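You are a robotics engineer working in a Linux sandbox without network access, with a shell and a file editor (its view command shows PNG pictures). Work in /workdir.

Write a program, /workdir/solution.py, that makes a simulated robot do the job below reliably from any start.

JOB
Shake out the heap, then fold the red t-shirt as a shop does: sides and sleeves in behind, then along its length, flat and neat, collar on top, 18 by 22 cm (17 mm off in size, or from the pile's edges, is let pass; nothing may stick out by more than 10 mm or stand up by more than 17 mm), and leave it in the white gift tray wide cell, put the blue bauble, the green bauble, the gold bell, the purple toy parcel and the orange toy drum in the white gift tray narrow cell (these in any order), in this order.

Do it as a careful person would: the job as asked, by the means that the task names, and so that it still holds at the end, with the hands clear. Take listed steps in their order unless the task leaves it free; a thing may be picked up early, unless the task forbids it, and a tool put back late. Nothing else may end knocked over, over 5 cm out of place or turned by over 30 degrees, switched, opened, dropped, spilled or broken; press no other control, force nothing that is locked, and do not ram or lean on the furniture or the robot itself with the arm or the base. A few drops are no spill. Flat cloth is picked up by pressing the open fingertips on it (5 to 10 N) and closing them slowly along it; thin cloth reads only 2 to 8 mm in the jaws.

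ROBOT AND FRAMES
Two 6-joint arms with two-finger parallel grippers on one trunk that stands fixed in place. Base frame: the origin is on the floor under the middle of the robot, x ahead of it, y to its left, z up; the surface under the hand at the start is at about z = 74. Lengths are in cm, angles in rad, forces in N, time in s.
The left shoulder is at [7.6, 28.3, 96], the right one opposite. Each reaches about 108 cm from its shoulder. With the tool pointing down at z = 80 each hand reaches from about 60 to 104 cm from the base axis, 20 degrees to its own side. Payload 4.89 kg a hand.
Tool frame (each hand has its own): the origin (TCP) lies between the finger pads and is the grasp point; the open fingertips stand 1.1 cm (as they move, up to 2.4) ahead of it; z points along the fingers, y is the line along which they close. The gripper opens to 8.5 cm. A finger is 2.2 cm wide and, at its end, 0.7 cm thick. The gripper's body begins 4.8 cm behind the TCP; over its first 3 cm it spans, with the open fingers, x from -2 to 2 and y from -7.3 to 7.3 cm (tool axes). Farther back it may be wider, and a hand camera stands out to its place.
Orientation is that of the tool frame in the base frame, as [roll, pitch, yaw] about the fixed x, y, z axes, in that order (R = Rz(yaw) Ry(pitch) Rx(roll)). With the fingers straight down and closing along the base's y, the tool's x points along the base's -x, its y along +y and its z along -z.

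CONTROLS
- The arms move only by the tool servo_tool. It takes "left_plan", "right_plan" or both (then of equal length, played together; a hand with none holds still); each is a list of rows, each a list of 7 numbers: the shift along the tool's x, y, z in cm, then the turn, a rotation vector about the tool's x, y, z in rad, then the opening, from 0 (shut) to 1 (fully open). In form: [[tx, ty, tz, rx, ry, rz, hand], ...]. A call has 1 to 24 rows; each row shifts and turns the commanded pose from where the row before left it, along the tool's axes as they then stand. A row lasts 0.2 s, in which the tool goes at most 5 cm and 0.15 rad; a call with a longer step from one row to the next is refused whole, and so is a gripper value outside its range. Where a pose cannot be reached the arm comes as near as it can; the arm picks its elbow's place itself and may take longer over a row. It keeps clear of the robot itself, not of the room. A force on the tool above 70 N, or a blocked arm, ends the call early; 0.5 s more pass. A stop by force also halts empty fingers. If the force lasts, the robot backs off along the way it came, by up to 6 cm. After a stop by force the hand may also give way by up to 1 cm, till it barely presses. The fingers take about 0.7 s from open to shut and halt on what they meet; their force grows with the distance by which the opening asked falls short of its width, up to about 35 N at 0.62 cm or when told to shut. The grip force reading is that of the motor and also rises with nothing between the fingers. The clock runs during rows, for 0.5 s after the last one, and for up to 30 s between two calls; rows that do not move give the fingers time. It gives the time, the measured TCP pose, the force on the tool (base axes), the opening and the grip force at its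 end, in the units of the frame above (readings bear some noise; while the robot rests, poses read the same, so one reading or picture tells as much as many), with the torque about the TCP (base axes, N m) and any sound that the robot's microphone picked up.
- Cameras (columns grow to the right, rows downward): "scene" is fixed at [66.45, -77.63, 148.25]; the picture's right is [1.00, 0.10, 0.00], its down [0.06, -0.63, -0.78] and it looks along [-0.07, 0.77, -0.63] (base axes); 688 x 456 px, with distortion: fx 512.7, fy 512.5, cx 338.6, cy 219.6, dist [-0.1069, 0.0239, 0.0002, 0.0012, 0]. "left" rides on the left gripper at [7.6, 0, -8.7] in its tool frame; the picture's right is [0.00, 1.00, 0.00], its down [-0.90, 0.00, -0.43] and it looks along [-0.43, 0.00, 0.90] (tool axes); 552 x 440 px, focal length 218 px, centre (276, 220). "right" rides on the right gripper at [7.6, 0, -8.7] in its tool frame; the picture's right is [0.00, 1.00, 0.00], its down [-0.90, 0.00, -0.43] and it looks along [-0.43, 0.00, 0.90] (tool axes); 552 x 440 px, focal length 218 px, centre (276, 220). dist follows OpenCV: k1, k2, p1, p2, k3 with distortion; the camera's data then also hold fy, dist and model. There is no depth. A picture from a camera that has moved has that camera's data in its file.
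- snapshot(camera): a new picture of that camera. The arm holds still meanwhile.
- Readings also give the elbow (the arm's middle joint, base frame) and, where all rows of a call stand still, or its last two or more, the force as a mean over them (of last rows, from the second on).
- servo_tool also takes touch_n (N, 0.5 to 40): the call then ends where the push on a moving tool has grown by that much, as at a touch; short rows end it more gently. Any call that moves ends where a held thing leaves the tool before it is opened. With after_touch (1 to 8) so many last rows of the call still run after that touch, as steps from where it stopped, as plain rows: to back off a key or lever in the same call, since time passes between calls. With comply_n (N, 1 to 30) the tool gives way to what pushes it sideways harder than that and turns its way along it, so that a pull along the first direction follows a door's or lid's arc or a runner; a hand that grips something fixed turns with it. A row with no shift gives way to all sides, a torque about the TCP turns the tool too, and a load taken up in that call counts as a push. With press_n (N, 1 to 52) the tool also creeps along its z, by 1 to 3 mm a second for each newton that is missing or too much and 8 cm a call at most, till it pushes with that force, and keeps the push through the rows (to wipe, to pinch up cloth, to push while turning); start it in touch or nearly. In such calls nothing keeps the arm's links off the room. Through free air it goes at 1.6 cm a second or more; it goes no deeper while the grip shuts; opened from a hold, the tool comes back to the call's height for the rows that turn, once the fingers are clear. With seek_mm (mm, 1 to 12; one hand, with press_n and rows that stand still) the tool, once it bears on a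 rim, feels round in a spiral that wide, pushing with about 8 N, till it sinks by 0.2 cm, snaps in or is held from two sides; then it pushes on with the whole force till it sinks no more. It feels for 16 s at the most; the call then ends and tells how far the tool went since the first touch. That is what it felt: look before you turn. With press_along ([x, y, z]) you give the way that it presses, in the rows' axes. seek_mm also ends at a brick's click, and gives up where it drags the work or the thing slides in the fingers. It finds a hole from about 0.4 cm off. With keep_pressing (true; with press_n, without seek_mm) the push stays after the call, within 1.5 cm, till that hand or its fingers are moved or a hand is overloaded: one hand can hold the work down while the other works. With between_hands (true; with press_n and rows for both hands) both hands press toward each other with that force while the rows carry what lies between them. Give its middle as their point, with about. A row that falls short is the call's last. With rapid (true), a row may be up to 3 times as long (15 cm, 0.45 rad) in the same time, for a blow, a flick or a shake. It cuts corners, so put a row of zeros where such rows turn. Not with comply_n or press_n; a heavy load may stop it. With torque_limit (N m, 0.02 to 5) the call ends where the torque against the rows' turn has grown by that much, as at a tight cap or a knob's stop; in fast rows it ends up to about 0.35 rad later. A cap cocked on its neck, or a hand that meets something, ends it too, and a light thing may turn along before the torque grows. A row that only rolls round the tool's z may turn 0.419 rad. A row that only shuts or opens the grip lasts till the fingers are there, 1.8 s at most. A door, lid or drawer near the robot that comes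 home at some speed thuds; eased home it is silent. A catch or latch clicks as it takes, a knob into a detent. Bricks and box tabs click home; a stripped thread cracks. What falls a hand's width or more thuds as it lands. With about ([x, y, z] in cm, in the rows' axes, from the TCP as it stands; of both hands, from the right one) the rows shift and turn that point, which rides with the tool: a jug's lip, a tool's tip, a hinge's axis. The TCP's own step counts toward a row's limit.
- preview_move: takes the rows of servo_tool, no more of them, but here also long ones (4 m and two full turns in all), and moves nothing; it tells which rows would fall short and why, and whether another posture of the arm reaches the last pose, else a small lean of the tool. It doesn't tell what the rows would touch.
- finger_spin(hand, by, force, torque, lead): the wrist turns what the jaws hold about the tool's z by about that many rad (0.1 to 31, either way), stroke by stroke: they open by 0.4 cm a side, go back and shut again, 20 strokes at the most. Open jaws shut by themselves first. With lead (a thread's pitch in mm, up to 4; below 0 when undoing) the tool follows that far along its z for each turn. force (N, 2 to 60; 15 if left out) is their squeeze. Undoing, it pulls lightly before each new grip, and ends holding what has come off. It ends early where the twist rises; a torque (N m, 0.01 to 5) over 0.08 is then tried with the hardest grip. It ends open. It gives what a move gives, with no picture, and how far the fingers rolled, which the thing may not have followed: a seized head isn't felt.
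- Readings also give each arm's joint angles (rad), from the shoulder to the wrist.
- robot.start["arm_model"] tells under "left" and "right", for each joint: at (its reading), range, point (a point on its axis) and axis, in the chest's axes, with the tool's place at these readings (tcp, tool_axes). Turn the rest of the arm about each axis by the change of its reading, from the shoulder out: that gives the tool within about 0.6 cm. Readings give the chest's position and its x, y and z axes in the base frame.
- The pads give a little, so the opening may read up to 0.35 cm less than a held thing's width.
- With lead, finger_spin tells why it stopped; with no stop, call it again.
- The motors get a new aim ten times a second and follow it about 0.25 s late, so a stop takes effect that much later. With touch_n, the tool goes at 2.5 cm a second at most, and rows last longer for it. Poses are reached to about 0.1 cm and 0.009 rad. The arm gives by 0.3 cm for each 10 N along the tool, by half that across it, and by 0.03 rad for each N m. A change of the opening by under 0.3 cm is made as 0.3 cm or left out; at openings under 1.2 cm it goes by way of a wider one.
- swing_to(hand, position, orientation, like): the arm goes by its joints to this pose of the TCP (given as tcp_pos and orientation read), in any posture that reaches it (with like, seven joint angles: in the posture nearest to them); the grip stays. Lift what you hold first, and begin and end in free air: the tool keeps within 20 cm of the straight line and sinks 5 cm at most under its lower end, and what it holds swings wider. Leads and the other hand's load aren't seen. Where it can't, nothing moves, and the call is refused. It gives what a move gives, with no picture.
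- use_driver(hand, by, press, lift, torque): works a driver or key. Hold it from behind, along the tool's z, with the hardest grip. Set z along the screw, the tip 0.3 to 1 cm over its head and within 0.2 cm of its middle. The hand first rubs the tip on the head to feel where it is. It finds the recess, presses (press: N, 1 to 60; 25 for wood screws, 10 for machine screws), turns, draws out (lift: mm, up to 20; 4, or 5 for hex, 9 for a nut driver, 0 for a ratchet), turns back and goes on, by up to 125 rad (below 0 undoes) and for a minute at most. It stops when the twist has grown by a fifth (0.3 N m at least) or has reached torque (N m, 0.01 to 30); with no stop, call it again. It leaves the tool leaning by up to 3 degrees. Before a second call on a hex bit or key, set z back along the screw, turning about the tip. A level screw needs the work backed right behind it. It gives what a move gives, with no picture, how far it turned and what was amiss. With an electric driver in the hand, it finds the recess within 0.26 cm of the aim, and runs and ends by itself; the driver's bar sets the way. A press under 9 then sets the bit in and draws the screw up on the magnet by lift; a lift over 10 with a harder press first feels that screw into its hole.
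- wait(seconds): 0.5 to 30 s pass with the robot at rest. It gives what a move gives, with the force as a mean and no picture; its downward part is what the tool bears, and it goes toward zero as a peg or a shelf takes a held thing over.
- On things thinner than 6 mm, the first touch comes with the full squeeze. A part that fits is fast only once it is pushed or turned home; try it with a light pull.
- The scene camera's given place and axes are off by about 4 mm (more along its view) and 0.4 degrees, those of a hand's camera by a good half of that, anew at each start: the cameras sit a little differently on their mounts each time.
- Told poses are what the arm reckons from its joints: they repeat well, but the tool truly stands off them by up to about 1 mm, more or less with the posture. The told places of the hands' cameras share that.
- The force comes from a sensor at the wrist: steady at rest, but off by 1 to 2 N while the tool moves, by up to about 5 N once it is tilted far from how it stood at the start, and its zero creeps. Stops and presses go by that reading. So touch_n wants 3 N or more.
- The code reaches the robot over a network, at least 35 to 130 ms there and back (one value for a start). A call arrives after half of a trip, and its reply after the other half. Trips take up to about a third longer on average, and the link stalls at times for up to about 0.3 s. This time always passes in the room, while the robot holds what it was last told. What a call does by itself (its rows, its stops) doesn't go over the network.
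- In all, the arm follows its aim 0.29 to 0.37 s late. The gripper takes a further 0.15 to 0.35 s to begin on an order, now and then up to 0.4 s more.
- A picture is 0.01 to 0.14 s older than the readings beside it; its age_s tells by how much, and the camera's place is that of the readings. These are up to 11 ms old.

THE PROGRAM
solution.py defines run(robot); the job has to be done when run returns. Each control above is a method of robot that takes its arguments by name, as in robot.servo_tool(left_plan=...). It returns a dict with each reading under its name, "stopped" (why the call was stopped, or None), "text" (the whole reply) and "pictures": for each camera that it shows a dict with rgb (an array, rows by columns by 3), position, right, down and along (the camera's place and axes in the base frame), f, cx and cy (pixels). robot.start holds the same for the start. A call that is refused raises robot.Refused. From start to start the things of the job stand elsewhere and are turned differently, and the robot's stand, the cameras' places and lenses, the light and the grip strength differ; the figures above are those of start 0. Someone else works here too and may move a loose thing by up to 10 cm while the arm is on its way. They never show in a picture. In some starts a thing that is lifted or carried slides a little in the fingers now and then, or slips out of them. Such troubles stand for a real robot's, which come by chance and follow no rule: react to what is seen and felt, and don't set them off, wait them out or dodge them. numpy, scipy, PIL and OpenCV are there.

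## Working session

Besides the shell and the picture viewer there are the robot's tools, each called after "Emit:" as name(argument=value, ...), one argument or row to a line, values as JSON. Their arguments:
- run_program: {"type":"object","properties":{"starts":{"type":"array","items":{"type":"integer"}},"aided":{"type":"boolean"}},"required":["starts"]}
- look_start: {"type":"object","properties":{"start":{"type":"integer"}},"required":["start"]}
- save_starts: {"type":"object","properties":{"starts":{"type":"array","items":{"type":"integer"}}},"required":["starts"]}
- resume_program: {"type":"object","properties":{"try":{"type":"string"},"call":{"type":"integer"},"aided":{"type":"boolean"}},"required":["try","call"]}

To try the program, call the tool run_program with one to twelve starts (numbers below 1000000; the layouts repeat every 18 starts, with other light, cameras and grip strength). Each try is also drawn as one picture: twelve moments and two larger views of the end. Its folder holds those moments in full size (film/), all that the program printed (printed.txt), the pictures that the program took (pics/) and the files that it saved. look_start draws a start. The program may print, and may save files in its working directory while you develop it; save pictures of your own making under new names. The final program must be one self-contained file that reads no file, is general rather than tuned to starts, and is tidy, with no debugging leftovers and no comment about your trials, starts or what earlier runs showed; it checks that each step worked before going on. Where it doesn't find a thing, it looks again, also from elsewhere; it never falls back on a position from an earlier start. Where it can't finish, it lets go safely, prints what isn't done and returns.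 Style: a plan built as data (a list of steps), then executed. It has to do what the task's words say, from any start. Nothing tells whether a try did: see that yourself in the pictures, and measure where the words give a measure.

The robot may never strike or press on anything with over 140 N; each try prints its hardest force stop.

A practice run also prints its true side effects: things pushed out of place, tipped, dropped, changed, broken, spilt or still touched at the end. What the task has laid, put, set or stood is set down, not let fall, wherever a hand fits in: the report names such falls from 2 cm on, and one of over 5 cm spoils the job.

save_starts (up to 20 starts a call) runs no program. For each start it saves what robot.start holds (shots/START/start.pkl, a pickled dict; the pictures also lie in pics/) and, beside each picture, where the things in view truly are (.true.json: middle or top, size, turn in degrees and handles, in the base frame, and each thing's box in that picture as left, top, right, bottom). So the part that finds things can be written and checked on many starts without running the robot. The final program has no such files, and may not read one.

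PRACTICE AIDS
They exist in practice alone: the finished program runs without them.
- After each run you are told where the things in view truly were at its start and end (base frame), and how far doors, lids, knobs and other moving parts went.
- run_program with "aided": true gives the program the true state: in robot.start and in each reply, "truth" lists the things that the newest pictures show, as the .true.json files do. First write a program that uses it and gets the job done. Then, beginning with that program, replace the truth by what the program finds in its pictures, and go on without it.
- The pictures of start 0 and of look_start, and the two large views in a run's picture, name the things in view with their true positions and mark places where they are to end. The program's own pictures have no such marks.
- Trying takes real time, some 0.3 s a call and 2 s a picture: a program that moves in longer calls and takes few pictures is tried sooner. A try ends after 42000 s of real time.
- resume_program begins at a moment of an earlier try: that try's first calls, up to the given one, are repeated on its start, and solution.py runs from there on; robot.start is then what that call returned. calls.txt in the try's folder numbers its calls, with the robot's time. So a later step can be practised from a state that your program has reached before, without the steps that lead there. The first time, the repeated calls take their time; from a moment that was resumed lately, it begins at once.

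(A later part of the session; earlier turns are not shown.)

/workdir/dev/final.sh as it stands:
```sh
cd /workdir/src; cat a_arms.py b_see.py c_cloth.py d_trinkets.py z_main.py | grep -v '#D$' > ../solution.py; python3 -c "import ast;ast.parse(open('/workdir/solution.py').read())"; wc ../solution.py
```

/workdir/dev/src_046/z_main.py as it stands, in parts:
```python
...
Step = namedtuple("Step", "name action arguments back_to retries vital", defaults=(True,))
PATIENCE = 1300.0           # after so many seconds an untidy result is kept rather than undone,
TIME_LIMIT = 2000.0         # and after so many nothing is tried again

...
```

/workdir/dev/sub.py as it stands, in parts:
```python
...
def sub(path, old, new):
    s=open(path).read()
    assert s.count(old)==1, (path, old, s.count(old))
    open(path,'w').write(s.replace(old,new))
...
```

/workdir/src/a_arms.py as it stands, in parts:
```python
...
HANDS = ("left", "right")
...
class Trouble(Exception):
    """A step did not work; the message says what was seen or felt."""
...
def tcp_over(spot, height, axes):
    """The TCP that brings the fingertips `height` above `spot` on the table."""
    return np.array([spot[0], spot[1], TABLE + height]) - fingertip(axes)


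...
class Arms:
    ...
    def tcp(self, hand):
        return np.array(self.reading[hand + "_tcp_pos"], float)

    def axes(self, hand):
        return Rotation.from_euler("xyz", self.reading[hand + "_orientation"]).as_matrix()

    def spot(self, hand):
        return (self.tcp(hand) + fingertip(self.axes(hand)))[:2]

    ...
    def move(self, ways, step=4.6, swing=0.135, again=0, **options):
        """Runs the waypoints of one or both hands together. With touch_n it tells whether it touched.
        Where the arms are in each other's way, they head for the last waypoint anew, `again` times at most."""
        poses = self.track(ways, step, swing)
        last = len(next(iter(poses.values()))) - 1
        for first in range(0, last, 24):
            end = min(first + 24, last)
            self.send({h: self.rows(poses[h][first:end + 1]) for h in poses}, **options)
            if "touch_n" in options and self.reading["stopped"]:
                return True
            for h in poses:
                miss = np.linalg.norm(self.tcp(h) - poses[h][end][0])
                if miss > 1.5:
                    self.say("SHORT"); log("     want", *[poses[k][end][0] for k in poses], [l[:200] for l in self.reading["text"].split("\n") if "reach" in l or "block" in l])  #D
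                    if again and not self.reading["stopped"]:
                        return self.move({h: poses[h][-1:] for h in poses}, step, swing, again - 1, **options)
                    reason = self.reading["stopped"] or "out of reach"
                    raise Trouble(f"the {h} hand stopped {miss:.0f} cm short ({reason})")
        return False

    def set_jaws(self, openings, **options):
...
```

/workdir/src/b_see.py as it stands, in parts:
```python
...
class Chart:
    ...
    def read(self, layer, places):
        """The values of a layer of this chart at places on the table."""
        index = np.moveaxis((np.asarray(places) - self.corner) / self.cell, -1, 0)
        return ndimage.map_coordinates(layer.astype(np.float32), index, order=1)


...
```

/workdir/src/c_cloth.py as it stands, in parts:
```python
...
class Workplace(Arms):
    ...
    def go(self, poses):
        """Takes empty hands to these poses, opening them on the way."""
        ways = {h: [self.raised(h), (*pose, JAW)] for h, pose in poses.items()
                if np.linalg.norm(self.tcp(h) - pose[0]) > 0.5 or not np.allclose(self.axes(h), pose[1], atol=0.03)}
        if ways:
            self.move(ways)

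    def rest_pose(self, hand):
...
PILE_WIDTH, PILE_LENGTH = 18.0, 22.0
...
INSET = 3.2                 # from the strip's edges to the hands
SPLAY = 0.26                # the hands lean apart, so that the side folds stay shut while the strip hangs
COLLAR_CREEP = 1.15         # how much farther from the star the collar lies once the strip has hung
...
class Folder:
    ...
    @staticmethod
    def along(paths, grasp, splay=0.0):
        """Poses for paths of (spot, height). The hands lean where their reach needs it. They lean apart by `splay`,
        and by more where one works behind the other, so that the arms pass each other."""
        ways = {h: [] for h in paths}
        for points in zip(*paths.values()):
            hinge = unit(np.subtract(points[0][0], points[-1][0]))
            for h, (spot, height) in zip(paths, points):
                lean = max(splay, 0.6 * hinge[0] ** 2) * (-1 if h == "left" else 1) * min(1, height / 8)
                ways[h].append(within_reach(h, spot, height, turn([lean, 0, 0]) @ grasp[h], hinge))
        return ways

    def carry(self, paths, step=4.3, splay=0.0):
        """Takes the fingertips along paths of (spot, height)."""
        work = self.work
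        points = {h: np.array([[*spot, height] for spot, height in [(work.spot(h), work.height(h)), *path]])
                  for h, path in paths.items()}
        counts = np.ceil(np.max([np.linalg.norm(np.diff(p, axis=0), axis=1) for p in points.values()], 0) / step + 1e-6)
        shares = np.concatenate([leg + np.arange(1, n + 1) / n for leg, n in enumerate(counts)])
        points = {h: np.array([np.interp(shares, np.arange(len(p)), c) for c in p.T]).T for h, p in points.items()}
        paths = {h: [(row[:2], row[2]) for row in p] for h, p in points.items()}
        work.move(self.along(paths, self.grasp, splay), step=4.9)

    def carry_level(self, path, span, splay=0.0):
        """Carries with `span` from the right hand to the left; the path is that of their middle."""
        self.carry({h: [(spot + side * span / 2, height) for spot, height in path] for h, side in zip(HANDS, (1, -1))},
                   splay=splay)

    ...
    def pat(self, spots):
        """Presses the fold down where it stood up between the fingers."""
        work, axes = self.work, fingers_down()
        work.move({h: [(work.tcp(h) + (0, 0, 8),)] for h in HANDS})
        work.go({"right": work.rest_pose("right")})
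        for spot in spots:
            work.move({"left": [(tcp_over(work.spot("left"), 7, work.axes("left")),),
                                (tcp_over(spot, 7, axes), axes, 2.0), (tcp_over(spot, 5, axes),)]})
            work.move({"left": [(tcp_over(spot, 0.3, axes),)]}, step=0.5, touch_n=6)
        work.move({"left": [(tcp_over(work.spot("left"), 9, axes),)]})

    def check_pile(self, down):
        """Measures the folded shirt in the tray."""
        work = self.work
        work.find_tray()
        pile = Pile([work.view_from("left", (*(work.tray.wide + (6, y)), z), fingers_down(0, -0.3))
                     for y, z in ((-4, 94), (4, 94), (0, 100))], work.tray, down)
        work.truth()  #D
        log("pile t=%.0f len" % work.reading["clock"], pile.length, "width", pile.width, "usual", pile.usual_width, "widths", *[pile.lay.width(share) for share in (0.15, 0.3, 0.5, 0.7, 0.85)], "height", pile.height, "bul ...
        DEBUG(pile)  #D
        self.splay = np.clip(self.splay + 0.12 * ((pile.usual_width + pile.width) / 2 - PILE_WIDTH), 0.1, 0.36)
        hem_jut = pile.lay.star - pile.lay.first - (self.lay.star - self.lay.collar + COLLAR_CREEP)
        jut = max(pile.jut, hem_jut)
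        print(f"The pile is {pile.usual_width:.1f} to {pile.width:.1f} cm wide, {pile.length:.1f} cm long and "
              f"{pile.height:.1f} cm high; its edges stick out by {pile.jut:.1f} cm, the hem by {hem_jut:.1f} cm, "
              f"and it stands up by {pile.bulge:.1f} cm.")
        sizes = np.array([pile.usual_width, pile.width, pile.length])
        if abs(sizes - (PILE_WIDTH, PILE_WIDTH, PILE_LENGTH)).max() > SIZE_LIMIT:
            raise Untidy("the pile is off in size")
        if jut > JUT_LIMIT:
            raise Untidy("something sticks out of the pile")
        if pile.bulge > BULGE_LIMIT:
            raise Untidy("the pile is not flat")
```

```bash
cd /workdir; cat dev/flaps.py; python3 dev/flaps.py '051_*' '049_*'; for s in 0 8 10 2 3; do echo == $s; grep -A12 "^fold.*left" runs/051_start$s/log.txt | grep -E "TRUE|hung|laid" | cut -c1-150;  tail -4 runs/051_start$s/log.txt | grep TRUE | cut -c1-300; done
```

```text
import sys,glob,re,numpy as np
for d in sorted(sum([glob.glob('/workdir/runs/'+g) for g in sys.argv[1:]],[]),key=lambda d:(d.split('/')[-1][:3],int(d.split('start')[1]))):
    L=open(d+'/log.txt').read().split('\n'); out=''
    for l in L:
        if 'TRUE' in l:
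            c=np.array(eval(l.split('TRUE')[1].split('neck')[0])); n=np.array(eval(l.split('neck')[1].split('top')[0])); t=float(l.split('top')[1].split()[0])-74
        if l.startswith('lay len'):
            down=np.array(eval(l.split('down')[1].split('neck')[0])); first=0 if c[2][1]>c[3][1] else 1; t0=t
            left=np.array([-down[1],down[0]]); left*=np.sign(left[1])
        def uv(p): q=p[:2]-n[:2]; return '%5.1f %4.1f %3.1f'%(q@left,q@down,p[2]-74)
        if l.startswith('fold') and 'left' in l:
            out='%s %+d t0 %.1f| t1 %.1f s1 %s h1 %s'%(d.split('/')[-1].replace('start','').ljust(6),round(down[0]),t0,t,uv(c[2+first]),uv(c[first])[:5])
        if l.startswith('fold') and 'right' in l:
            out+=' | t2 %.1f s1 %s s2 %s h %s %s'%(t,uv(c[2+first]),uv(c[3-first]),uv(c[first])[:5],uv(c[1-first])[:5])
        if l.startswith('pile'):
            g=lambda k:float(l.split(' '+k+' ')[1].split()[0])
            print(out,'| h%.1f b%.1f'%(g('height'),g('bulge')))
049_0  -1 t0 3.6| t1 2.7 s1  -4.0  9.3 0.1 h1 -14.5 | t2 2.5 s1  -4.6  9.9 0.1 s2   7.2  7.4 0.5 h  -1.0   4.7 | h4.7 b1.6
049_2  -1 t0 3.4| t1 2.3 s1  -5.2  8.0 0.2 h1 -15.9 | t2 3.6 s1  -5.6  8.8 0.1 s2   4.7  8.9 0.5 h  -0.7   5.9 | h4.1 b1.2
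049_3  -1 t0 3.5| t1 2.5 s1  -5.1  8.4 0.1 h1 -13.6 | t2 3.8 s1  -5.6  9.2 0.1 s2   3.1  8.9 1.5 h  -4.3   2.6 | h5.2 b1.9
049_8  -1 t0 3.3| t1 2.7 s1  -0.9  8.9 0.1 h1 -13.9 | t2 3.1 s1  -2.9 10.2 0.1 s2   2.3  7.5 0.8 h  -2.4   5.6 | h4.4 b1.6
049_10 -1 t0 2.6| t1 2.9 s1  -3.1 10.0 0.1 h1 -14.4 | t2 2.9 s1  -2.8 10.7 0.1 s2   4.2  9.5 0.5 h  -4.7   2.0 | h4.1 b1.2
049_11 -1 t0 2.5| t1 2.4 s1  -2.1  9.5 0.1 h1 -15.8 | t2 3.0 s1  -3.2  9.9 0.1 s2   1.1  6.1 1.3 h  -0.2   4.8 | h4.0 b1.2
049_12 -1 t0 3.1| t1 2.3 s1  -5.1  9.6 0.1 h1 -15.0 | t2 3.0 s1  -5.8  9.7 0.1 s2   5.3  7.3 1.2 h  -2.1   5.4 | h4.4 b1.5
049_13 +1 t0 2.9| t1 1.9 s1  -6.6 10.0 0.1 h1 -17.0 | t2 2.8 s1  -6.8 10.3 0.1 s2   2.1  8.9 1.6 h  -3.6   2.8 | h3.7 b1.1
049_14 -1 t0 3.2| t1 2.8 s1  -4.0  8.0 0.1 h1 -15.1 | t2 2.6 s1  -4.0  9.1 0.1 s2   5.7 10.4 1.7 h  -5.6   3.0 | h3.1 b0.6
049_15 -1 t0 2.6| t1 2.4 s1  -5.0  8.2 0.3 h1 -13.3 | t2 2.7 s1  -5.9  7.8 0.1 s2   4.1  7.6 0.5 h  -2.9   5.3 | h4.2 b1.4
049_16 -1 t0 3.2| t1 2.6 s1  -4.9  8.0 0.2 h1 -15.1 | t2 2.8 s1  -6.5  7.6 0.1 s2   4.3  7.7 0.9 h  -3.4   3.0 | h3.3 b0.8
049_17 -1 t0 3.0| t1 2.5 s1  -3.9  7.7 0.1 h1 -14.9 | t2 3.8 s1  -4.4  8.9 0.1 s2   3.8  9.3 0.5 h  -3.1   1.0 | h4.8 b1.5
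051_0  -1 t0 3.4| t1 2.5 s1  -5.2  9.9 0.1 h1 -14.8 | t2 2.3 s1  -6.5 10.4 0.1 s2   6.6  8.6 0.5 h  -3.2   3.9 | h3.5 b1.1
051_2  -1 t0 4.0| t1 2.1 s1  -4.1  7.8 0.4 h1 -13.6 | t2 2.7 s1  -5.1  7.7 0.1 s2   7.8  9.6 0.5 h  -6.5   3.0 | h4.0 b1.2
051_3  -1 t0 3.8| t1 2.4 s1  -6.9  8.9 0.1 h1 -14.9 | t2 2.3 s1  -8.0  8.5 0.1 s2   4.0  8.4 0.5 h  -5.4   1.0 | h3.8 b1.1
051_6  -1 t0 3.2| t1 2.8 s1  -4.7 10.3 0.2 h1 -15.6 | t2 2.9 s1  -5.2  9.5 0.1 s2   5.0  8.0 1.2 h  -1.4   2.4 | h4.7 b1.5
051_8  -1 t0 3.2| t1 2.6 s1  -5.5  8.2 0.1 h1 -14.3 | t2 3.2 s1  -7.1  7.8 0.1 s2   5.8  9.2 0.7 h  -1.9   1.5 | h4.1 b1.1
051_10 -1 t0 2.8| t1 2.9 s1  -6.0  8.4 0.1 h1 -15.2 | t2 2.4 s1  -6.8  8.2 0.1 s2   6.6  8.6 0.8 h  -3.6   1.8 | h3.6 b0.9
051_11 -1 t0 3.1| t1 2.5 s1  -5.1  8.9 0.1 h1 -15.7 | t2 3.1 s1  -4.7  7.9 0.3 s2   2.9  6.6 2.1 h  -1.3   4.7 | h4.4 b1.4
051_12 -1 t0 4.0| t1 2.9 s1  -4.0  8.4 0.5 h1 -13.2 | t2 2.6 s1  -4.2  7.6 0.4 s2   6.8 10.1 1.0 h  -2.7   3.4 | h4.3 b1.4
051_13 -1 t0 3.6| t1 3.2 s1  -4.3  8.6 1.0 h1 -17.5 | t2 3.3 s1  -7.1  9.8 0.2 s2   3.6  7.1 1.1 h  -4.0   1.0 | h4.3 b1.2
051_15 +1 t0 2.8| t1 2.5 s1  -4.0  8.3 0.4 h1 -14.4 | t2 2.6 s1  -4.8  8.5 0.3 s2   7.4  9.6 1.0 h  -4.2   3.8 | h3.7 b1.1
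051_16 -1 t0 3.8| t1 2.5 s1  -1.1  8.6 0.1 h1 -14.9 | t2 2.6 s1  -4.0  8.6 0.2 s2   6.3  8.8 0.7 h  -3.5   1.8 | h3.7 b0.6
== 0
     TRUE [[31.1, -13.9, 74.2], [32.1, -21.1, 75.2], [65.2, -12.2, 74.5], [63.0, -25.3, 74.1]] neck [73.6, -19.1, 74.2] top 76.3 open 0.49 corners [[7
   hung t=165/2575 l[64.8, 29.3, 107.0] F[1, -2, -1] o=0.72 g=15 r[64.8, 17.6, 107.0] F[1, 2, 1] o=0.72 g=28
     TRUE [[62.5, 27.3, 84.7], [63.3, 22.2, 85.2], [66.1, 27.8, 96.5], [65.8, 16.7, 97.5]] neck [68.4, 21.4, 89.4] top 108.0 open 0.11 corners [[71.9,
   laid t=169/2692 l[47.2, 29.1, 78.7] F[2, -2, 1] o=0.72 g=15 r[47.3, 17.8, 78.6] F[1, 1, 2] o=0.72 g=28
     TRUE [[64.2, 30.2, 74.9], [65.5, 18.4, 75.4], [55.5, 28.9, 75.9], [54.7, 16.4, 75.7]] neck [63.8, 22.2, 75.3] top 78.0 open 0.28 corners [[44.3, 
     TRUE [[64.2, 30.2, 74.9], [65.5, 18.4, 75.4], [55.5, 28.9, 75.9], [54.7, 16.4, 75.7]] neck [63.8, 22.2, 75.3] top 78.0 open 0.28 corners [[44.3, 15.1, 75.6], [65.2, 15.4, 75.3], [62.8, 34.5, 75.7], [44.0, 31.7, 75.4]] c [53.2, 23.4, 75.7]
== 8
     TRUE [[29.8, -17.0, 74.2], [30.5, -20.4, 74.2], [61.4, -12.1, 74.7], [63.0, -25.0, 74.1]] neck [70.7, -17.7, 74.2] top 77.2 open 0.47 corners [[2
   hung t=218/2835 l[65.1, 29.9, 107.1] F[0, 1, 0] o=0.75 g=17 r[65.0, 17.2, 107.3] F[1, 3, 2] o=0.49 g=29
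     TRUE [[62.2, 29.5, 84.4], [63.2, 20.1, 87.4], [67.1, 28.0, 96.7], [64.3, 16.8, 95.2]] neck [66.2, 23.5, 89.0] top 108.5 open 0.11 corners [[59.8,
   laid t=222/2936 l[47.5, 29.4, 78.7] F[1, 1, 2] o=0.75 g=17 r[47.6, 17.6, 78.6] F[2, 1, 2] o=0.49 g=28
     TRUE [[63.1, 34.3, 76.7], [60.7, 19.3, 75.1], [56.4, 28.2, 77.5], [57.0, 16.3, 76.4]] neck [64.0, 23.6, 74.6] top 78.6 open 0.26 corners [[44.3, 
     TRUE [[63.1, 34.3, 76.7], [60.7, 19.3, 75.1], [56.4, 28.2, 77.5], [57.0, 16.3, 76.4]] neck [64.0, 23.6, 74.6] top 78.6 open 0.26 corners [[44.3, 15.2, 76.3], [63.2, 14.6, 74.9], [63.1, 34.3, 76.7], [44.5, 30.6, 76.5]] c [53.3, 23.9, 76.0]
== 10
     TRUE [[32.5, -12.1, 74.2], [32.3, -17.5, 74.3], [66.2, -7.6, 74.8], [66.4, -21.0, 74.1]] neck [74.7, -14.3, 74.2] top 76.4 open 0.5 corners [[32.
   hung t=227/2968 l[65.1, 34.4, 107.3] F[-1, -1, -2] o=0.66 g=29 r[65.1, 22.3, 107.0] F[-1, 0, -1] o=0.66 g=24
     TRUE [[63.6, 33.9, 85.0], [63.5, 27.1, 84.6], [67.5, 34.3, 97.6], [65.6, 23.0, 95.5]] neck [65.8, 28.3, 89.0] top 108.2 open 0.1 corners [[64.8, 
   laid t=231/3055 l[47.5, 34.2, 78.7] F[0, 0, 0] o=0.66 g=28 r[47.6, 22.5, 78.6] F[-1, -1, -1] o=0.66 g=24
     TRUE [[65.0, 34.9, 75.5], [65.2, 23.7, 75.5], [55.8, 34.8, 76.1], [56.9, 22.5, 75.7]] neck [64.3, 28.2, 75.9] top 77.9 open 0.26 corners [[44.9, 
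     TRUE [[65.0, 34.9, 75.5], [65.2, 23.7, 75.5], [55.8, 34.8, 76.1], [56.9, 22.5, 75.7]] neck [64.3, 28.2, 75.9] top 77.9 open 0.26 corners [[44.9, 19.5, 75.5], [63.5, 19.6, 76.9], [63.8, 38.4, 75.2], [44.4, 36.4, 76.4]] c [53.6, 28.6, 75.8]
== 2
     TRUE [[33.9, -16.1, 74.5], [33.7, -25.6, 74.2], [64.4, -11.0, 74.5], [66.5, -23.9, 74.1]] neck [74.1, -18.7, 74.2] top 76.7 open 0.5 corners [[32
   hung t=281/3479 l[65.0, 29.8, 107.2] F[-1, -2, -1] o=0.80 g=32 r[65.4, 17.2, 107.0] F[0, 1, 0] o=0.71 g=19
     TRUE [[64.3, 25.0, 86.4], [66.0, 22.6, 85.4], [67.0, 30.4, 98.4], [60.9, 22.7, 93.4]] neck [65.7, 23.5, 88.5] top 108.3 open 0.09 corners [[58.0,
   laid t=286/3553 l[47.6, 29.5, 78.7] F[0, -1, 0] o=0.80 g=32 r[47.5, 17.6, 78.6] F[1, 0, 1] o=0.71 g=19
     TRUE [[63.3, 25.4, 74.8], [65.5, 20.0, 75.7], [54.7, 30.5, 76.3], [57.7, 23.7, 76.4]] neck [63.8, 22.7, 75.5] top 78.5 open 0.24 corners [[45.3, 
     TRUE [[63.3, 25.4, 74.8], [65.5, 20.0, 75.7], [54.7, 30.5, 76.3], [57.7, 23.7, 76.4]] neck [63.8, 22.7, 75.5] top 78.5 open 0.24 corners [[45.3, 14.9, 74.9], [64.0, 15.3, 76.2], [63.4, 32.5, 75.4], [44.5, 31.9, 75.4]] c [53.6, 24.0, 76.0]
== 3
     TRUE [[39.9, -17.0, 74.1], [40.1, -23.4, 74.1], [74.1, -14.6, 74.5], [73.7, -26.6, 74.1]] neck [82.4, -18.8, 74.2] top 76.3 open 0.51 corners [[4
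   hung t=236/2962 l[74.8, 30.0, 107.2] F[-1, -1, 0] o=0.76 g=19 r[74.7, 17.5, 106.8] F[1, 0, -3] o=0.64 g=36
     TRUE [[70.9, 25.8, 85.9], [75.3, 20.8, 84.5], [76.4, 28.8, 96.9], [75.7, 19.6, 94.3]] neck [76.1, 26.6, 89.3] top 108.6 open 0.09 corners [[74.6,
   laid t=240/3053 l[57.1, 29.3, 78.7] F[0, 0, 2] o=0.76 g=19 r[57.3, 17.7, 78.6] F[1, 0, -2] o=0.64 g=36
     TRUE [[73.5, 24.6, 75.6], [75.2, 18.7, 75.8], [65.5, 29.5, 76.0], [67.3, 18.6, 75.6]] neck [73.3, 26.0, 76.7] top 78.2 open 0.26 corners [[54.3, 
     TRUE [[73.5, 24.6, 75.6], [75.2, 18.7, 75.8], [65.5, 29.5, 76.0], [67.3, 18.6, 75.6]] neck [73.3, 26.0, 76.7] top 78.2 open 0.26 corners [[54.3, 15.7, 76.1], [74.9, 16.4, 75.6], [72.3, 33.3, 75.7], [53.4, 32.3, 76.3]] c [63.2, 24.1, 75.8]
```

```bash
cd /workdir; cat dev/sub.py; python3 - <<'E'
exec(open('dev/sub.py').read())
sub(A,'''        Where the arms are in each other's way, they head for the last waypoint anew, `again` times at most."""''',
'''        Held up by the other arm, or by cloth that came off the open fingers, a hand heads for the last waypoint anew,
        `again` times at most."""''')
sub(A,'''                    if again and not self.reading["stopped"]:
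                        return self.move({h: poses[h][-1:] for h in poses}, step, swing, again - 1, **options)
                    reason = self.reading["stopped"] or "out of reach"
                    raise Trouble(f"the {h} hand stopped {miss:.0f} cm short ({reason})")''',
'''                    reason = self.reading["stopped"]
                    if again and (not reason or "left the tool" in reason):
                        return self.move({h: poses[h][-1:] for h in poses}, step, swing, again - 1, **options)
                    raise Trouble(f"the {h} hand stopped {miss:.0f} cm short ({reason or 'out of reach'})")''')
sub(C,'''        work.move({h: [(work.tcp(h) + (0, 0, 8),)] for h in HANDS})
''','''        work.move({h: [(work.tcp(h) + (0, 0, 8),)] for h in HANDS}, again=2)
''')
sub(C,'''            work.move({"left": [(tcp_over(work.spot("left"), 7, work.axes("left")),),
                                (tcp_over(spot, 7, axes), axes, 2.0), (tcp_over(spot, 5, axes),)]})
            work.move({"left": [(tcp_over(spot, 0.3, axes),)]}, step=0.5, touch_n=6)
        work.move({"left": [(tcp_over(work.spot("left"), 9, axes),)]})
''','''            work.move({"left": [(tcp_over(spot, 7, axes), axes, 2.0), (tcp_over(spot, 5, axes),)]}, again=1)
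            work.move({"left": [(tcp_over(spot, 0.3, axes),)]}, step=0.5, touch_n=6)
            work.move({"left": [(tcp_over(spot, 9, axes),)]}, again=1)
''')
sub(C,'''            self.move(ways)
''','''            self.move(ways, again=1)
''')
sub(C,'''SPLAY = 0.26                # the hands lean apart, so that the side folds stay shut while the strip hangs''',
'''SPLAY = np.array([0.30, 0.25])          # left and right hand lean apart, so that the side folds stay shut in the air''')
sub(C,'''    def along(paths, grasp, splay=0.0):''','''    def along(paths, grasp, splay=(0, 0)):''')
sub(C,'''                lean = max(splay, 0.6 * hinge[0] ** 2) * (-1 if h == "left" else 1) * min(1, height / 8)''',
'''                lean = max(splay[HANDS.index(h)], 0.6 * hinge[0] ** 2) * (-1 if h == "left" else 1) * min(1, height / 8)''')
sub(C,'''    def carry(self, paths, step=4.3, splay=0.0):''','''    def carry(self, paths, step=4.3, splay=(0, 0)):''')
sub(C,'''    def carry_level(self, path, span, splay=0.0):''','''    def carry_level(self, path, span, splay=(0, 0)):''')
sub(C,'''        self.splay = np.clip(self.splay + 0.12 * ((pile.usual_width + pile.width) / 2 - PILE_WIDTH), 0.1, 0.36)''',
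'''        self.splay = np.clip(self.splay + 0.06 * ((pile.usual_width + pile.width) / 2 - PILE_WIDTH), 0.1, 0.36)''')
sub(Z,'PATIENCE = 1300.0','PATIENCE = 1700.0')
sub(Z,'TIME_LIMIT = 2000.0','TIME_LIMIT = 2300.0')
E
grep -n "splay" src/c_cloth.py; grep -n "again" src/c_cloth.py
```

```text
A,B,C,D,Z=['/workdir/src/'+n for n in ('a_arms.py','b_see.py','c_cloth.py','d_trinkets.py','z_main.py')]
def sub(path, old, new):
    s=open(path).read()
    assert s.count(old)==1, (path, old, s.count(old))
    open(path,'w').write(s.replace(old,new))
def between(path, start, end, new):
    s=open(path).read()
    assert s.count(start)==1,(start,s.count(start))
    a=s.index(start); b=s.index(end,a) if end else len(s)
    open(path,'w').write(s[:a]+new+s[b:])
120:        self.splay = SPLAY          # goes up after a pile that came out too wide, and down after a narrow one
162:    def along(paths, grasp, splay=(0, 0)):
163:        """Poses for paths of (spot, height). The hands lean where their reach needs it. They lean apart by `splay`,
169:                lean = max(splay[HANDS.index(h)], 0.6 * hinge[0] ** 2) * (-1 if h == "left" else 1) * min(1, height / 8)
173:    def carry(self, paths, step=4.3, splay=(0, 0)):
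182:        work.move(self.along(paths, self.grasp, splay), step=4.9)
184:    def carry_level(self, path, span, splay=(0, 0)):
187:                   splay=splay)
397:                         apart * normal(work.tray.along), self.splay)
407:        self.carry_level([(work.tray.wide + x * onward, height) for x, height in TRAY_PATH], apart * across, self.splay)
432:        self.splay = np.clip(self.splay + 0.06 * ((pile.usual_width + pile.width) / 2 - PILE_WIDTH), 0.1, 0.36)
21:            self.move(ways, again=1)
38:        """Looks over the right half of the table, and again from over the mat if it was not all in view."""
117:        self.drape = None           # the shirt as it was last laid down, until it is picked up again
152:                       for h, (spot, axes) in poses.items()}, again=2)
401:            log("tray again", moved.pose, moved.score, moved.shown)  #D
416:        work.move({h: [(work.tcp(h) + (0, 0, 8),)] for h in HANDS}, again=2)
419:            work.move({"left": [(tcp_over(spot, 7, axes), axes, 2.0), (tcp_over(spot, 5, axes),)]}, again=1)
421:            work.move({"left": [(tcp_over(spot, 9, axes),)]}, again=1)
```

```bash
cd /workdir; python3 - <<'E'
exec(open('dev/sub.py').read())
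sub(C,'''            self.move(ways, again=1)
''','''            self.move(ways)
''')
E
bash dev/final.sh; python3 dev/lint.py; awk 'length>120' solution.py; grep -n "log(\|DEBUG\|DEV\|truth\|\.say(\|open(" solution.py; python3 dev/replay.py 046_start1009 2>&1 | tail -20;  python3 dev/replay.py 046_start1017 2>&1 | tail -30
```

```text
 1313  8245 69199 ../solution.py
unused local margin in purchase
UNDEFINED self in top
UNDEFINED u in top
unused local points in relief
unused local ways in choose
unused local onward in choose
unused local axes in choose
unused local stances in pinch
unused local hover in pinch
unused local shares in carry
unused local side in carry_level
unused local path in let_go
unused local middle in lay_out
unused local twist in fold_into_tray
unused local reach in closing_line
unused globals []
unused attrs []
unknown attrs []
long lines 0
305:        light = np.log(chart.rgb.min(-1) + 20)
556:        greys = [np.log(picture["rgb"].sum(-1, dtype=np.float32) + 30) for picture in pictures]
593:            misfit = abs(np.log(chart.area(blob) / trinket.area / (1 + trinket.growth * slant)))
595:            unlike = np.log((chart.rgb[outer & ~inner] + 10) / (np.median(chart.rgb[blob & colour], 0) + 10))
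   2 s  Done: find the mat.
  53 s  Done: shake out the heap.
 123 s  Done: spread the shirt.
 140 s  Done: fold the left side in.
 159 s  Done: fold the right side in.
The pile is 17.0 to 17.5 cm wide, 22.8 cm long and 3.9 cm high; its edges stick out by 0.7 cm, the hem by 0.1 cm, and it stands up by 1.0 cm.
 204 s  Done: fold it into the wide cell.
 214 s  Done: find the trinkets.
 237 s  Done: pack the purple toy parcel.
 264 s  Done: pack the orange toy drum.
 290 s  Done: pack the gold bell.
 312 s  Done: pack the blue bauble.
 333 s  Done: pack the green bauble.
 337 s  Done: see all five in the narrow cell.
All steps are done.
   2 s  Done: find the mat.
  51 s  Done: shake out the heap.
 121 s  Done: spread the shirt.
 139 s  Done: fold the left side in.
 157 s  Done: fold the right side in.
The pile is 16.6 to 18.1 cm wide, 21.9 cm long and 4.2 cm high; its edges stick out by 1.0 cm, the hem by 0.5 cm, and it stands up by 0.9 cm.
 201 s  Could not fold it into the wide cell: something sticks out of the pile.
 390 s  Done: shake out the heap.
 437 s  Done: spread the shirt.
 455 s  Done: fold the left side in.
 473 s  Done: fold the right side in.
The pile is 16.8 to 17.8 cm wide, 21.4 cm long and 4.1 cm high; its edges stick out by 0.7 cm, the hem by -0.0 cm, and it stands up by 1.1 cm.
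 517 s  Done: fold it into the wide cell.
 526 s  Done: find the trinkets.
 549 s  Done: pack the purple toy parcel.
 575 s  Done: pack the orange toy drum.
 600 s  Done: pack the gold bell.
 622 s  Done: pack the blue bauble.
 643 s  Done: pack the green bauble.
 646 s  Done: see all five in the narrow cell.
All steps are done.
```

```bash
cd /workdir; grep -v '#D$' src/b_see.py
```

```text
# ------------------------------------------------------------------ seeing

def pixel_of(picture, points):
    """Where points of the room lie in a hand camera's picture (column, row)."""
    ray = np.asarray(points, float) - picture["position"]
    depth = np.maximum(ray @ picture["along"], 1e-3)
    return np.stack([picture["cx"] + picture["f"] * (ray @ picture["right"]) / depth,
                     picture["cy"] + picture["f"] * (ray @ picture["down"]) / depth], -1) - 0.5


def disc(radius):
    return cv2.getStructuringElement(cv2.MORPH_ELLIPSE, (2 * radius + 1, 2 * radius + 1))


def largest(mask):
    labels, count = ndimage.label(mask)
    return labels == 1 + np.argmax(np.bincount(labels.ravel())[1:]) if count else mask


def hull(mask):
    corners = cv2.convexHull(np.argwhere(mask)[:, ::-1].astype(np.int32))
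    return cv2.fillConvexPoly(np.zeros(mask.shape, np.uint8), corners, 1) > 0


def refined(misfit, guess, steps, effort):
    """The best fit near a guess, found by a search that begins with these steps."""
    simplex = np.vstack([guess, guess + np.diag(steps)])
    return optimize.minimize(misfit, guess, method="Nelder-Mead", options=dict(initial_simplex=simplex, maxfev=effort))


class Chart:
    """A hand camera's picture redrawn as a plan of the table, at `height` above it."""

    def __init__(self, picture, centre, half, height=0.4, cell=0.2):
        self.cell, self.height, self.eye = cell, height, np.asarray(picture["position"], float) - (0, 0, TABLE)
        self.corner = np.asarray(centre, float) - half
        size = np.round(2 * np.asarray(half) / cell).astype(int)
        self.places = self.corner + cell * np.moveaxis(np.indices(size), 0, -1)
        column, row = np.moveaxis(pixel_of(picture, np.dstack([self.places, np.full(size, TABLE + height)])), -1, 0)
        rows, columns = picture["rgb"].shape[:2]
        past_fingers = (row < 0.565 * rows) | ((abs(column - columns / 2) < 0.1 * columns) & (row < 0.8 * rows))
        self.seen = (column > 0) & (column < columns - 1) & (row > 0) & past_fingers
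        self.rgb = cv2.remap(cv2.GaussianBlur(picture["rgb"].astype(np.float32), (0, 0), 0.7),
                             column.astype(np.float32), row.astype(np.float32), cv2.INTER_LINEAR)
        r, g, b = np.moveaxis(self.rgb / (self.rgb.sum(-1, keepdims=True) + 12), -1, 0)
        self.red = (r - g > 0.11) & (g - b < 0.05)
        self.green = (g - r > 0.055) & (g - b > -0.012)
        self.hue, self.saturation, _ = np.moveaxis(cv2.cvtColor(self.rgb / 255, cv2.COLOR_RGB2HSV), -1, 0)

    def coloured(self, hues, saturation):
        return (self.hue > hues[0]) & (self.hue < hues[1]) & (self.saturation > saturation) & self.seen

    def opened(self, mask, radius):
        return cv2.morphologyEx(mask.astype(np.uint8), cv2.MORPH_OPEN, disc(round(radius / self.cell))) > 0

    def closed(self, mask, radius):
        return cv2.morphologyEx(mask.astype(np.uint8), cv2.MORPH_CLOSE, disc(round(radius / self.cell))) > 0

    def area(self, mask):
        return float(mask.sum()) * self.cell ** 2

    def read(self, layer, places):
        """The values of a layer of this chart at places on the table."""
        index = np.moveaxis((np.asarray(places) - self.corner) / self.cell, -1, 0)
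        return ndimage.map_coordinates(layer.astype(np.float32), index, order=1)


class Mat:
    """The green mat: its middle, and the bounds of the part that nothing else stands on."""

    def __init__(self, chart):
        free = largest(chart.opened(ndimage.binary_fill_holes(chart.closed(chart.green | chart.red, 0.6)), 3.0))
        if chart.area(free & chart.green) < 600:
            raise Trouble("no green mat in view")
        x, y = chart.places[free].T
        (self.near, end), (self.right, self.left) = np.percentile(x, [0.3, 99.7]), np.percentile(y, [0.3, 99.7])
        self.centre = np.array([self.near + end, self.right + self.left]) / 2
        lanes = abs(chart.places[0, :, 1] - self.centre[1] - 3) < 20
        self.far = float(np.percentile(np.where(free, chart.places[..., 0], 0).max(0)[lanes], 2))
        self.whole = bool(chart.seen[ndimage.binary_dilation(free, iterations=4)].mean() > 0.985)

    def covers(self, places, margin=0.5):
        x, y = np.moveaxis(places, -1, 0)
        return np.min([x - self.near + 1.5, self.far + 1 - x, y - self.right, self.left - y], 0) > margin


class Tray:
    """The gift tray, found by the bright lines of its rim. Its own axes run along and across the cells."""

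    RIM, FLOOR = 4.0, 0.4
    HALF, WALLS = 13.9, (-15.05, -8.8, 15.05)
    LINES = np.vstack([np.linspace((-HALF, WALLS[0]), (-HALF, WALLS[2]), 60),
                       np.linspace((HALF, WALLS[0]), (HALF, WALLS[2]), 60),
                       np.linspace(np.c_[[-HALF] * 3, WALLS], np.c_[[HALF] * 3, WALLS], 56).reshape(-1, 2)])

    def __init__(self, picture, near):
        chart = Chart(picture, near, (30, 30), self.RIM)
        light = np.log(chart.rgb.min(-1) + 20)
        lines = cv2.morphologyEx(light, cv2.MORPH_TOPHAT, disc(3)).clip(0, 0.15) / 0.15 * chart.seen
        lines = cv2.GaussianBlur(lines.astype(np.float32), (0, 0), 1.0)
        guesses = []
        for angle in np.r_[-0.6:0.61:0.03, np.pi - 0.6:np.pi + 0.61:0.03]:
            pattern = np.zeros((211, 211), np.float32)
            pattern[tuple(np.round(self.placed(self.LINES, (0, 0, angle)) / chart.cell + 105).astype(int).T)] = 1
            _, score, _, (column, row) = cv2.minMaxLoc(cv2.matchTemplate(np.pad(lines, 30), pattern, cv2.TM_CCORR))
            guesses.append((score, *chart.places[row + 75, column + 75], angle))
        self.pose = refined(lambda pose: -chart.read(lines, self.placed(self.LINES, pose)).mean(),
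                            max(guesses)[1:], (0.2, 0.2, 0.01), 600).x
        rim = self.placed(self.LINES, self.pose)
        if chart.read(lines, rim).sum() < 0.4 * max(chart.read(chart.seen, rim).sum(), 0.6 * len(rim)):
            raise Trouble("no gift tray in view")
        self.centre = self.pose[:2]
        self.along = heading(self.pose[2]) * np.sign(np.cos(self.pose[2]))
        self.narrow, self.wide = self.placed(np.c_[(0, 0), np.convolve(self.WALLS, (0.5, 0.5), "valid")], self.pose)

    @staticmethod
    def placed(points, pose):
        return np.asarray(pose[:2]) + points @ np.array([heading(pose[2]), normal(heading(pose[2]))])

    def holds(self, cell, places, margin):
        """Whether places lie in a cell (0 narrow, 1 wide), at least `margin` from its walls."""
        away, axis = np.subtract(places, self.centre), heading(self.pose[2])
        along, across = away @ axis, away @ normal(axis)
        return np.min([self.HALF - abs(along), across - self.WALLS[cell], self.WALLS[cell + 1] - across], 0) > margin

    def covers(self, places, margin=0.5):
        return self.holds(1, places, margin)


class Shirt:
    """The shirt's outline in a chart and the star of its print; `ground` is the mat or the tray."""

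    def __init__(self, chart, ground):
        self.chart, self.ground = chart, ground
        red, free = chart.opened(chart.red & chart.seen, 0.4), ground.covers(chart.places)
        if chart.area(red & free) < 40:
            raise Trouble("no red shirt in view")
        pale = chart.rgb[..., 1] > 1.9 * np.median(chart.rgb[red & free][:, 1])
        motif = chart.opened(pale & ~chart.green & ground.covers(chart.places, 2.0) & hull(red & free), 0.4)
        pieces, _ = ndimage.label(chart.closed(red | motif, 0.4))
        self.mask = ndimage.binary_fill_holes(pieces == np.argmax(np.bincount(pieces[red & free])))
        self.print_area = chart.area(motif & self.mask)
        star = largest(chart.coloured((30, 65), 0.4) & self.mask)
        self.star = chart.places[star].mean(0) if chart.area(star) > 1.5 else None
        self.points = chart.places[self.mask]
        self.centre = self.points.mean(0)

    def tips(self):
        """The places within safe reach that stick out most, best first, each with the way it points."""
        points = self.points[self.ground.covers(self.points, 2.0 if isinstance(self.ground, Mat) else 5.0)]
        away = points - self.centre
        spread = np.linalg.norm(away, axis=1)
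        found = []
        while spread.max(initial=0) > 0 and len(found) < 4:
            best = np.argmax(spread)
            found.append((points[best], unit(away[best])))
            spread[away @ found[-1][1] > 0.75 * spread] = 0
        if not found:
            raise Trouble("no part of the shirt lies where it can be pinched")
        return found

    def purchase(self, near, outward, closing, width, radius=7.0):
        """The spot farthest `outward`, around `near`, at which both open fingertips stand on cloth."""
        around = self.points[np.linalg.norm(self.points - near, axis=1) < radius]
        feet = [closing * a * (width / 2 + 0.45) + normal(closing) * b for a in (-1, 0, 1) for b in (-0.8, 0, 0.8)]
        margin = 0.3 if isinstance(self.ground, Mat) else 2.5
        firm = [(self.chart.read(self.mask, around + foot) > 0.5) & self.ground.covers(around + foot, margin)
                for foot in feet]
        around = around[np.all(firm, 0)]
        if not len(around):
            raise Trouble("no cloth to pinch where a corner should be")
        return around[np.argmax(around @ outward - 0.15 * np.linalg.norm(around - near, axis=1))]


# The flat shirt: across from its middle, and down from the tips of its collar.
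HALF_OUTLINE = [(0, 1.3), (3, 0.9), (5, 0), (9, 2.0), (13.3, 4.5), (23.8, 9.2), (19.5, 18), (16, 16.5), (16, 42.2)]
OUTLINE = np.array(HALF_OUTLINE + [(-a, b) for a, b in HALF_OUTLINE[::-1]])
LENGTH, BODY_WIDTH = 42.2, 32.0
PRINT_FOOT = np.array([0, 20.5])
CORNERS = {"hem": ((16, 42.2), (0.7, 0.7)), "sleeves": ((23.8, 9.2), (0.97, -0.25))}    # place, way it points


class Drape:
    """The flat shirt with one crease along `line`, fitted to the outline of a shirt laid down by two hands."""

    FINE, ORIGIN = 0.25, np.array([-26.0, -2.0])

    def __init__(self, shirt, line, trail):
        self.shirt, self.line, self.trail = shirt, line, trail
        pattern = np.zeros((210, 190), np.uint8)
        cv2.fillPoly(pattern, [np.round((OUTLINE - self.ORIGIN) / self.FINE).astype(np.int32)[:, ::-1]], 1)
        self.pattern = cv2.GaussianBlur(pattern.astype(np.float32), (0, 0), 1.6)
        self.grid = np.moveaxis(np.mgrid[-36:37, -5:53], 0, -1).astype(float)
        self.outline = cv2.GaussianBlur(shirt.mask.astype(np.float32), (0, 0), 2.0)
        target = self.seen(0.0, 0.0)
        along = (target * self.grid[..., 0]).sum() / target.sum()
        guesses = []
        for angle in np.arange(0, 2 * np.pi, np.pi / 24):
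            depth = OUTLINE @ normal(heading(angle))
            for offset in np.arange(depth.min(), (depth.min() + depth.max()) / 2 + 1, 2.0):
                shift = (OUTLINE @ heading(angle)).mean()
                model = self.model(angle, offset, shift)
                shift += (model * self.grid[..., 0]).sum() / model.sum() - along
                guesses.append((self.overlap(self.model(angle, offset, shift), target), angle, offset, shift))
        fits = [refined(self.misfit, (*guess[1:], 0, 0), (0.08, 1.5, 1.5, 0.05, 1.2), 220)
                for guess in sorted(guesses)[-6:]]
        best = min(fits, key=lambda fit: fit.fun)
        self.match, self.fit = 1 - best.fun, best.x
        self.flat = self.model(*best.x[:3]).sum() > 0.95 * self.pattern.sum() * self.FINE ** 2

    def cloth_at(self, points):
        index = ((points - self.ORIGIN) / self.FINE).astype(np.float32)
        return cv2.remap(self.pattern, index[..., 1], index[..., 0], cv2.INTER_LINEAR)

    def model(self, angle, offset, shift):
        along, across = heading(angle), normal(heading(angle))
        foot, depth = (self.grid[..., :1] + shift) * along + offset * across, self.grid[..., 1:] * across
        both = np.maximum(self.cloth_at(foot + depth), self.cloth_at(foot - depth))
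        return both * np.clip(self.grid[..., 1] + 0.5, 0, 1)

    def frame(self, skew, lag):
        trail = heading(bearing(self.trail) + skew)
        return self.line + lag * trail, np.array([normal(trail), trail])

    def seen(self, skew, lag):
        origin, axes = self.frame(skew, lag)
        return self.shirt.chart.read(self.outline, origin + self.grid @ axes)

    @staticmethod
    def overlap(a, b):
        return np.minimum(a, b).sum() / np.maximum(a, b).sum()

    def misfit(self, fit):
        astray = max(0, abs(fit[3]) - 0.2) + 0.05 * max(0, abs(fit[4]) - 3)
        return 1 - self.overlap(self.model(*fit[:3]), self.seen(*fit[3:])) + astray

    def place(self, point):
        """Where a point of the flat shirt lies on the table."""
        angle, offset, shift = self.fit[:3]
        origin, axes = self.frame(*self.fit[3:])
        return origin + np.array([point @ heading(angle) - shift, abs(point @ normal(heading(angle)) - offset)]) @ axes

    def room(self, point):
        """How far this point of the shirt lies clear of the part beyond the crease; below 0 it may be covered."""
        across = normal(heading(self.fit[0]))
        depth = point @ across - self.fit[1]
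        gap = -cv2.pointPolygonTest(OUTLINE.astype(np.float32), tuple(point - 2 * depth * across), True)
        return max(4 - abs(depth), gap - 0.2 * (abs(depth) - 4))

    def corners(self, kind):
        """The hem corners or sleeve tips that lie free, as (place, way it points), the freest first."""
        found = []
        for side in (1, -1):
            corner, way = np.array(CORNERS[kind]) * (side, 1)
            inner = corner - 2.5 * way
            pointing = unit(self.place(inner) - self.place(inner - 4 * way))
            found.append((self.room(inner), self.place(inner) + 2.5 * pointing, pointing))
        return [entry[1:] for entry in sorted(found, key=lambda entry: -entry[0]) if entry[0] > 0]


class Lay:
    """The edges of a shirt that lies straight, measured across (u) and down (v) in its own frame."""

    STEP = 0.1

    def __init__(self, shirt, down):
        if shirt.star is None:
            raise Trouble("the shirt's print does not show")
        self.shirt, self.down = shirt, unit(down)
        self.measure()
        self.neck, self.star = np.array([normal(self.down), self.down]) @ (shirt.star - shirt.centre)
        across = np.linspace(-6, 6, 49)
        shape = np.interp(abs(across), *np.array(HALF_OUTLINE[:5]).T)
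        gaps = min((self.top(self.neck + shift + across) - shape for shift in np.linspace(-1, 1, 11)), key=np.std)
        self.collar, self.collar_error = gaps.mean(), gaps.std()
        self.hem = float(np.median(self.bottom(self.hem_middle() + across)))
        self.length = self.hem - self.collar

    def measure(self):
        self.u = self.v = np.arange(-30, 30, self.STEP)
        places = self.place(self.u[:, None, None], self.v[None, :, None])
        cloth = self.shirt.chart.read(ndimage.gaussian_filter(self.shirt.mask * 1.0, 1.0), places) > 0.5
        self.sides = {-1: self.u[cloth.argmax(0)], 1: self.u[::-1][cloth[::-1].argmax(0)]}
        self.tops = np.where(cloth.any(1), self.v[cloth.argmax(1)], self.v[-1])
        self.bottoms = self.v[::-1][cloth[:, ::-1].argmax(1)]
        self.first, self.last = self.v[cloth.any(0)][[0, -1]]

    def straightened(self):
        """The same shirt, measured along the line from its star to the middle of its hem."""
        return Lay(self.shirt, self.place(self.hem_middle(), self.hem - 5) - self.shirt.star)

    def place(self, u, v):
        return self.shirt.centre + u * normal(self.down) + v * self.down

    def top(self, u):
        return np.interp(u, self.u, self.tops)

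    def bottom(self, u):
        return np.interp(u, self.u, self.bottoms)

    def edge(self, side, start, end):
        """One side's edge between two shares of the length, counted from the collar."""
        share = (self.v - self.first) / (self.last - self.first)
        return self.sides[side][(share >= start) & (share <= end)]

    def side(self, side, share):
        """Where one side's edge runs at a share of the length."""
        share = np.clip(share, 0.15, 0.88)
        return float(np.median(self.edge(side, share - 0.07, share + 0.07)))

    def width(self, share):
        return self.side(1, share) - self.side(-1, share)

    def hem_middle(self):
        return (self.side(1, 1) + self.side(-1, 1)) / 2


class Pile:
    """The folded shirt in the wide cell, from three pictures; the last one is taken from straight above."""

    LEVELS = np.arange(0.8, 7.5, 0.15)

    def __init__(self, pictures, tray, down):
        chart = Chart(pictures[-1], tray.wide, (17, 15), 2.2, cell=0.1)
        self.shirt = shirt = Shirt(chart, tray)
        if shirt.star is None or tray.holds(1, shirt.points, -0.6).mean() < 0.99:
            raise Trouble("the shirt does not lie face up in the wide cell")
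        red, away = chart.closed(chart.red & shirt.mask, 0.2), chart.places - shirt.star
        shirt.mask = ndimage.binary_fill_holes(red | hull(red) & (away @ down > 0) & (abs(away @ normal(down)) < 6))

        heights, sure = self.relief(pictures, chart)
        rims = tray.placed(np.linspace(np.c_[(-10, -10), tray.WALLS[1:]], np.c_[(10, 10), tray.WALLS[1:]]), tray.pose)
        heights += tray.RIM - tray.FLOOR - np.median(chart.read(heights, rims), 0).mean()
        cloth = cv2.erode(red.astype(np.uint8), disc(6)) > 0
        usual, self.height = np.percentile(heights[cloth & (sure >= np.percentile(sure[cloth], 5))], (50, 98.5))
        self.bulge = self.height - usual

        lay = Lay(shirt, down)
        middles = lay.edge(1, 0.1, 0.8) / 2 + lay.edge(-1, 0.1, 0.8) / 2
        self.lay = lay = Lay(shirt, down + np.polyfit(lay.STEP * np.arange(len(middles)), middles, 1)[0] * normal(down))
        across = np.linspace(lay.side(-1, 0.5), lay.side(1, 0.5), 80)
        edges = [lay.edge(1, 0, 1), -lay.edge(-1, 0, 1), -lay.top(across), lay.bottom(across)]
        usual, most = np.array([np.percentile(edge, (60, 100)) for edge in edges]).T
        self.width, self.length, self.usual_width = most[:2].sum(), most[2:].sum(), usual[:2].sum()
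        self.jut = (most - usual - (0, 0, 0.4, 0)).max()        # the collar's tips stand out by their cut

    def relief(self, pictures, chart):
        """At each place, the level at which the pictures' grain agrees best, and how well it does."""
        greys = [np.log(picture["rgb"].sum(-1, dtype=np.float32) + 30) for picture in pictures]
        scores = []
        for level in self.LEVELS:
            points = np.dstack([chart.places, np.full(chart.seen.shape, TABLE + level)])
            grains = [self.grain(cv2.remap(grey, pixel_of(picture, points).astype(np.float32), None, cv2.INTER_LINEAR))
                      for picture, grey in zip(pictures, greys)]
            scores.append(cv2.GaussianBlur(np.mean([a * b for a, b in combinations(grains, 2)], 0), (0, 0), 6))
        return ndimage.median_filter(self.LEVELS[np.argmax(scores, 0)], 7), np.max(scores, 0)

    @staticmethod
    def grain(view):
        fine = cv2.GaussianBlur(view, (0, 0), 0.8) - cv2.GaussianBlur(view, (0, 0), 4)
        return fine / np.sqrt(cv2.GaussianBlur(fine ** 2, (0, 0), 3) + 1e-5)


# Its width in the jaws and by how much they may squeeze it; the height at which its outline is measured, that
# outline's area from straight above and how it grows with a slanting view; its hues; its place along the cell.
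Trinket = namedtuple("Trinket", "width squeeze level area growth hues slot")
TRINKETS = {
    "purple toy parcel": Trinket(3.0, 0.2, 1.4, 7.2, 0.6, (245, 315), 10.1),
    "orange toy drum": Trinket(3.0, 0.2, 2.6, 7.0, 0.0, (10, 28), -10.1),
    "gold bell": Trinket(3.0, 0.2, 1.2, 7.0, 0.4, (29, 58), 0.0),
    "blue bauble": Trinket(3.45, 0.41, 1.8, 9.0, 0.3, (205, 240), 4.9),
    "green bauble": Trinket(3.45, 0.41, 1.8, 9.0, 0.3, (115, 162), -4.9),
}


class Sighting:
    """A trinket in one picture: where it is if it stands as high as the tray's floor, and how it is turned."""

    def __init__(self, picture, name, near, half):
        trinket = TRINKETS[name]
        chart = Chart(picture, near, half, Tray.FLOOR + trinket.level, cell=0.1)
        self.eye, self.height = chart.eye, chart.height
        found = []
        for blob, colour in list(self.white_discs(chart) if "drum" in name else ()) or self.coloured_blobs(chart, name):
            slant = np.linalg.norm(chart.places[blob].mean(0) - self.eye[:2]) / (self.eye[2] - self.height)
            misfit = abs(np.log(chart.area(blob) / trinket.area / (1 + trinket.growth * slant)))
            inner, outer = (cv2.dilate(blob.astype(np.uint8), disc(radius)) > 0 for radius in (3, 9))
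            unlike = np.log((chart.rgb[outer & ~inner] + 10) / (np.median(chart.rgb[blob & colour], 0) + 10))
            contrast = np.percentile(np.linalg.norm(unlike, axis=1), 20)
            if misfit < 0.6 and contrast > (0.15 if "drum" in name else 0.28) and chart.seen[inner].all():
                found.append((min(contrast, 1.0) - misfit, blob))
        if not found:
            raise Trouble(f"no {name} in view")
        blob = max(found, key=lambda entry: entry[0])[1]
        self.spot = chart.places[blob].mean(0)
        slope = np.stack(np.gradient(cv2.GaussianBlur(chart.saturation, (0, 0), 1.2)), -1)[blob] @ (1, 1j)
        self.yaw = float(np.angle((slope ** 4 / (abs(slope) ** 2 + 1e-9)).sum()) / 4)

    @staticmethod
    def pieces(chart, mask):
        labels, _ = ndimage.label(chart.opened(mask, 0.9))
        areas = np.bincount(labels.ravel()) * chart.cell ** 2
        return [labels == i for i in np.flatnonzero((areas > 4.5) & (areas < 24))]

    def coloured_blobs(self, chart, name):
        hues = TRINKETS[name].hues
        for least in np.arange(0.42 if hues[1] < 60 else 0.18, 0.6, 0.08):
            colour = chart.opened(chart.coloured(hues, least), 0.1)
            whole = ndimage.binary_fill_holes(chart.closed(colour, 1.1 if "parcel" in name else 0.6))
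            for piece in self.pieces(chart, whole):
                yield hull(piece), colour

    def white_discs(self, chart):
        """An upright drum shows little but its round white head."""
        light = chart.rgb.min(-1) * chart.seen
        for share in 0.92 ** np.arange(1, 8):
            white = light > share * np.percentile(light, 99.8)
            for piece in self.pieces(chart, white):
                radius = np.linalg.norm(chart.places[piece] - chart.places[piece].mean(0), axis=1).max()
                if chart.area(piece) > 0.9 * np.pi * radius ** 2:
                    yield piece, white

    def crossed(self, other):
        """With a sighting from elsewhere: the trinket's spot, and the height of what it stands on."""
        mine, its = ((s.eye[:2] - s.spot) / (s.eye[2] - s.height) for s in (self, other))
        rise = (other.spot - self.spot) @ (mine - its) / ((mine - its) @ (mine - its))
        if np.linalg.norm(self.spot - other.spot + rise * (mine - its)) > 0.9 or not -2 < rise < 5:
            raise Trouble("it has moved")
        return self.spot + rise * mine, Tray.FLOOR + rise
```

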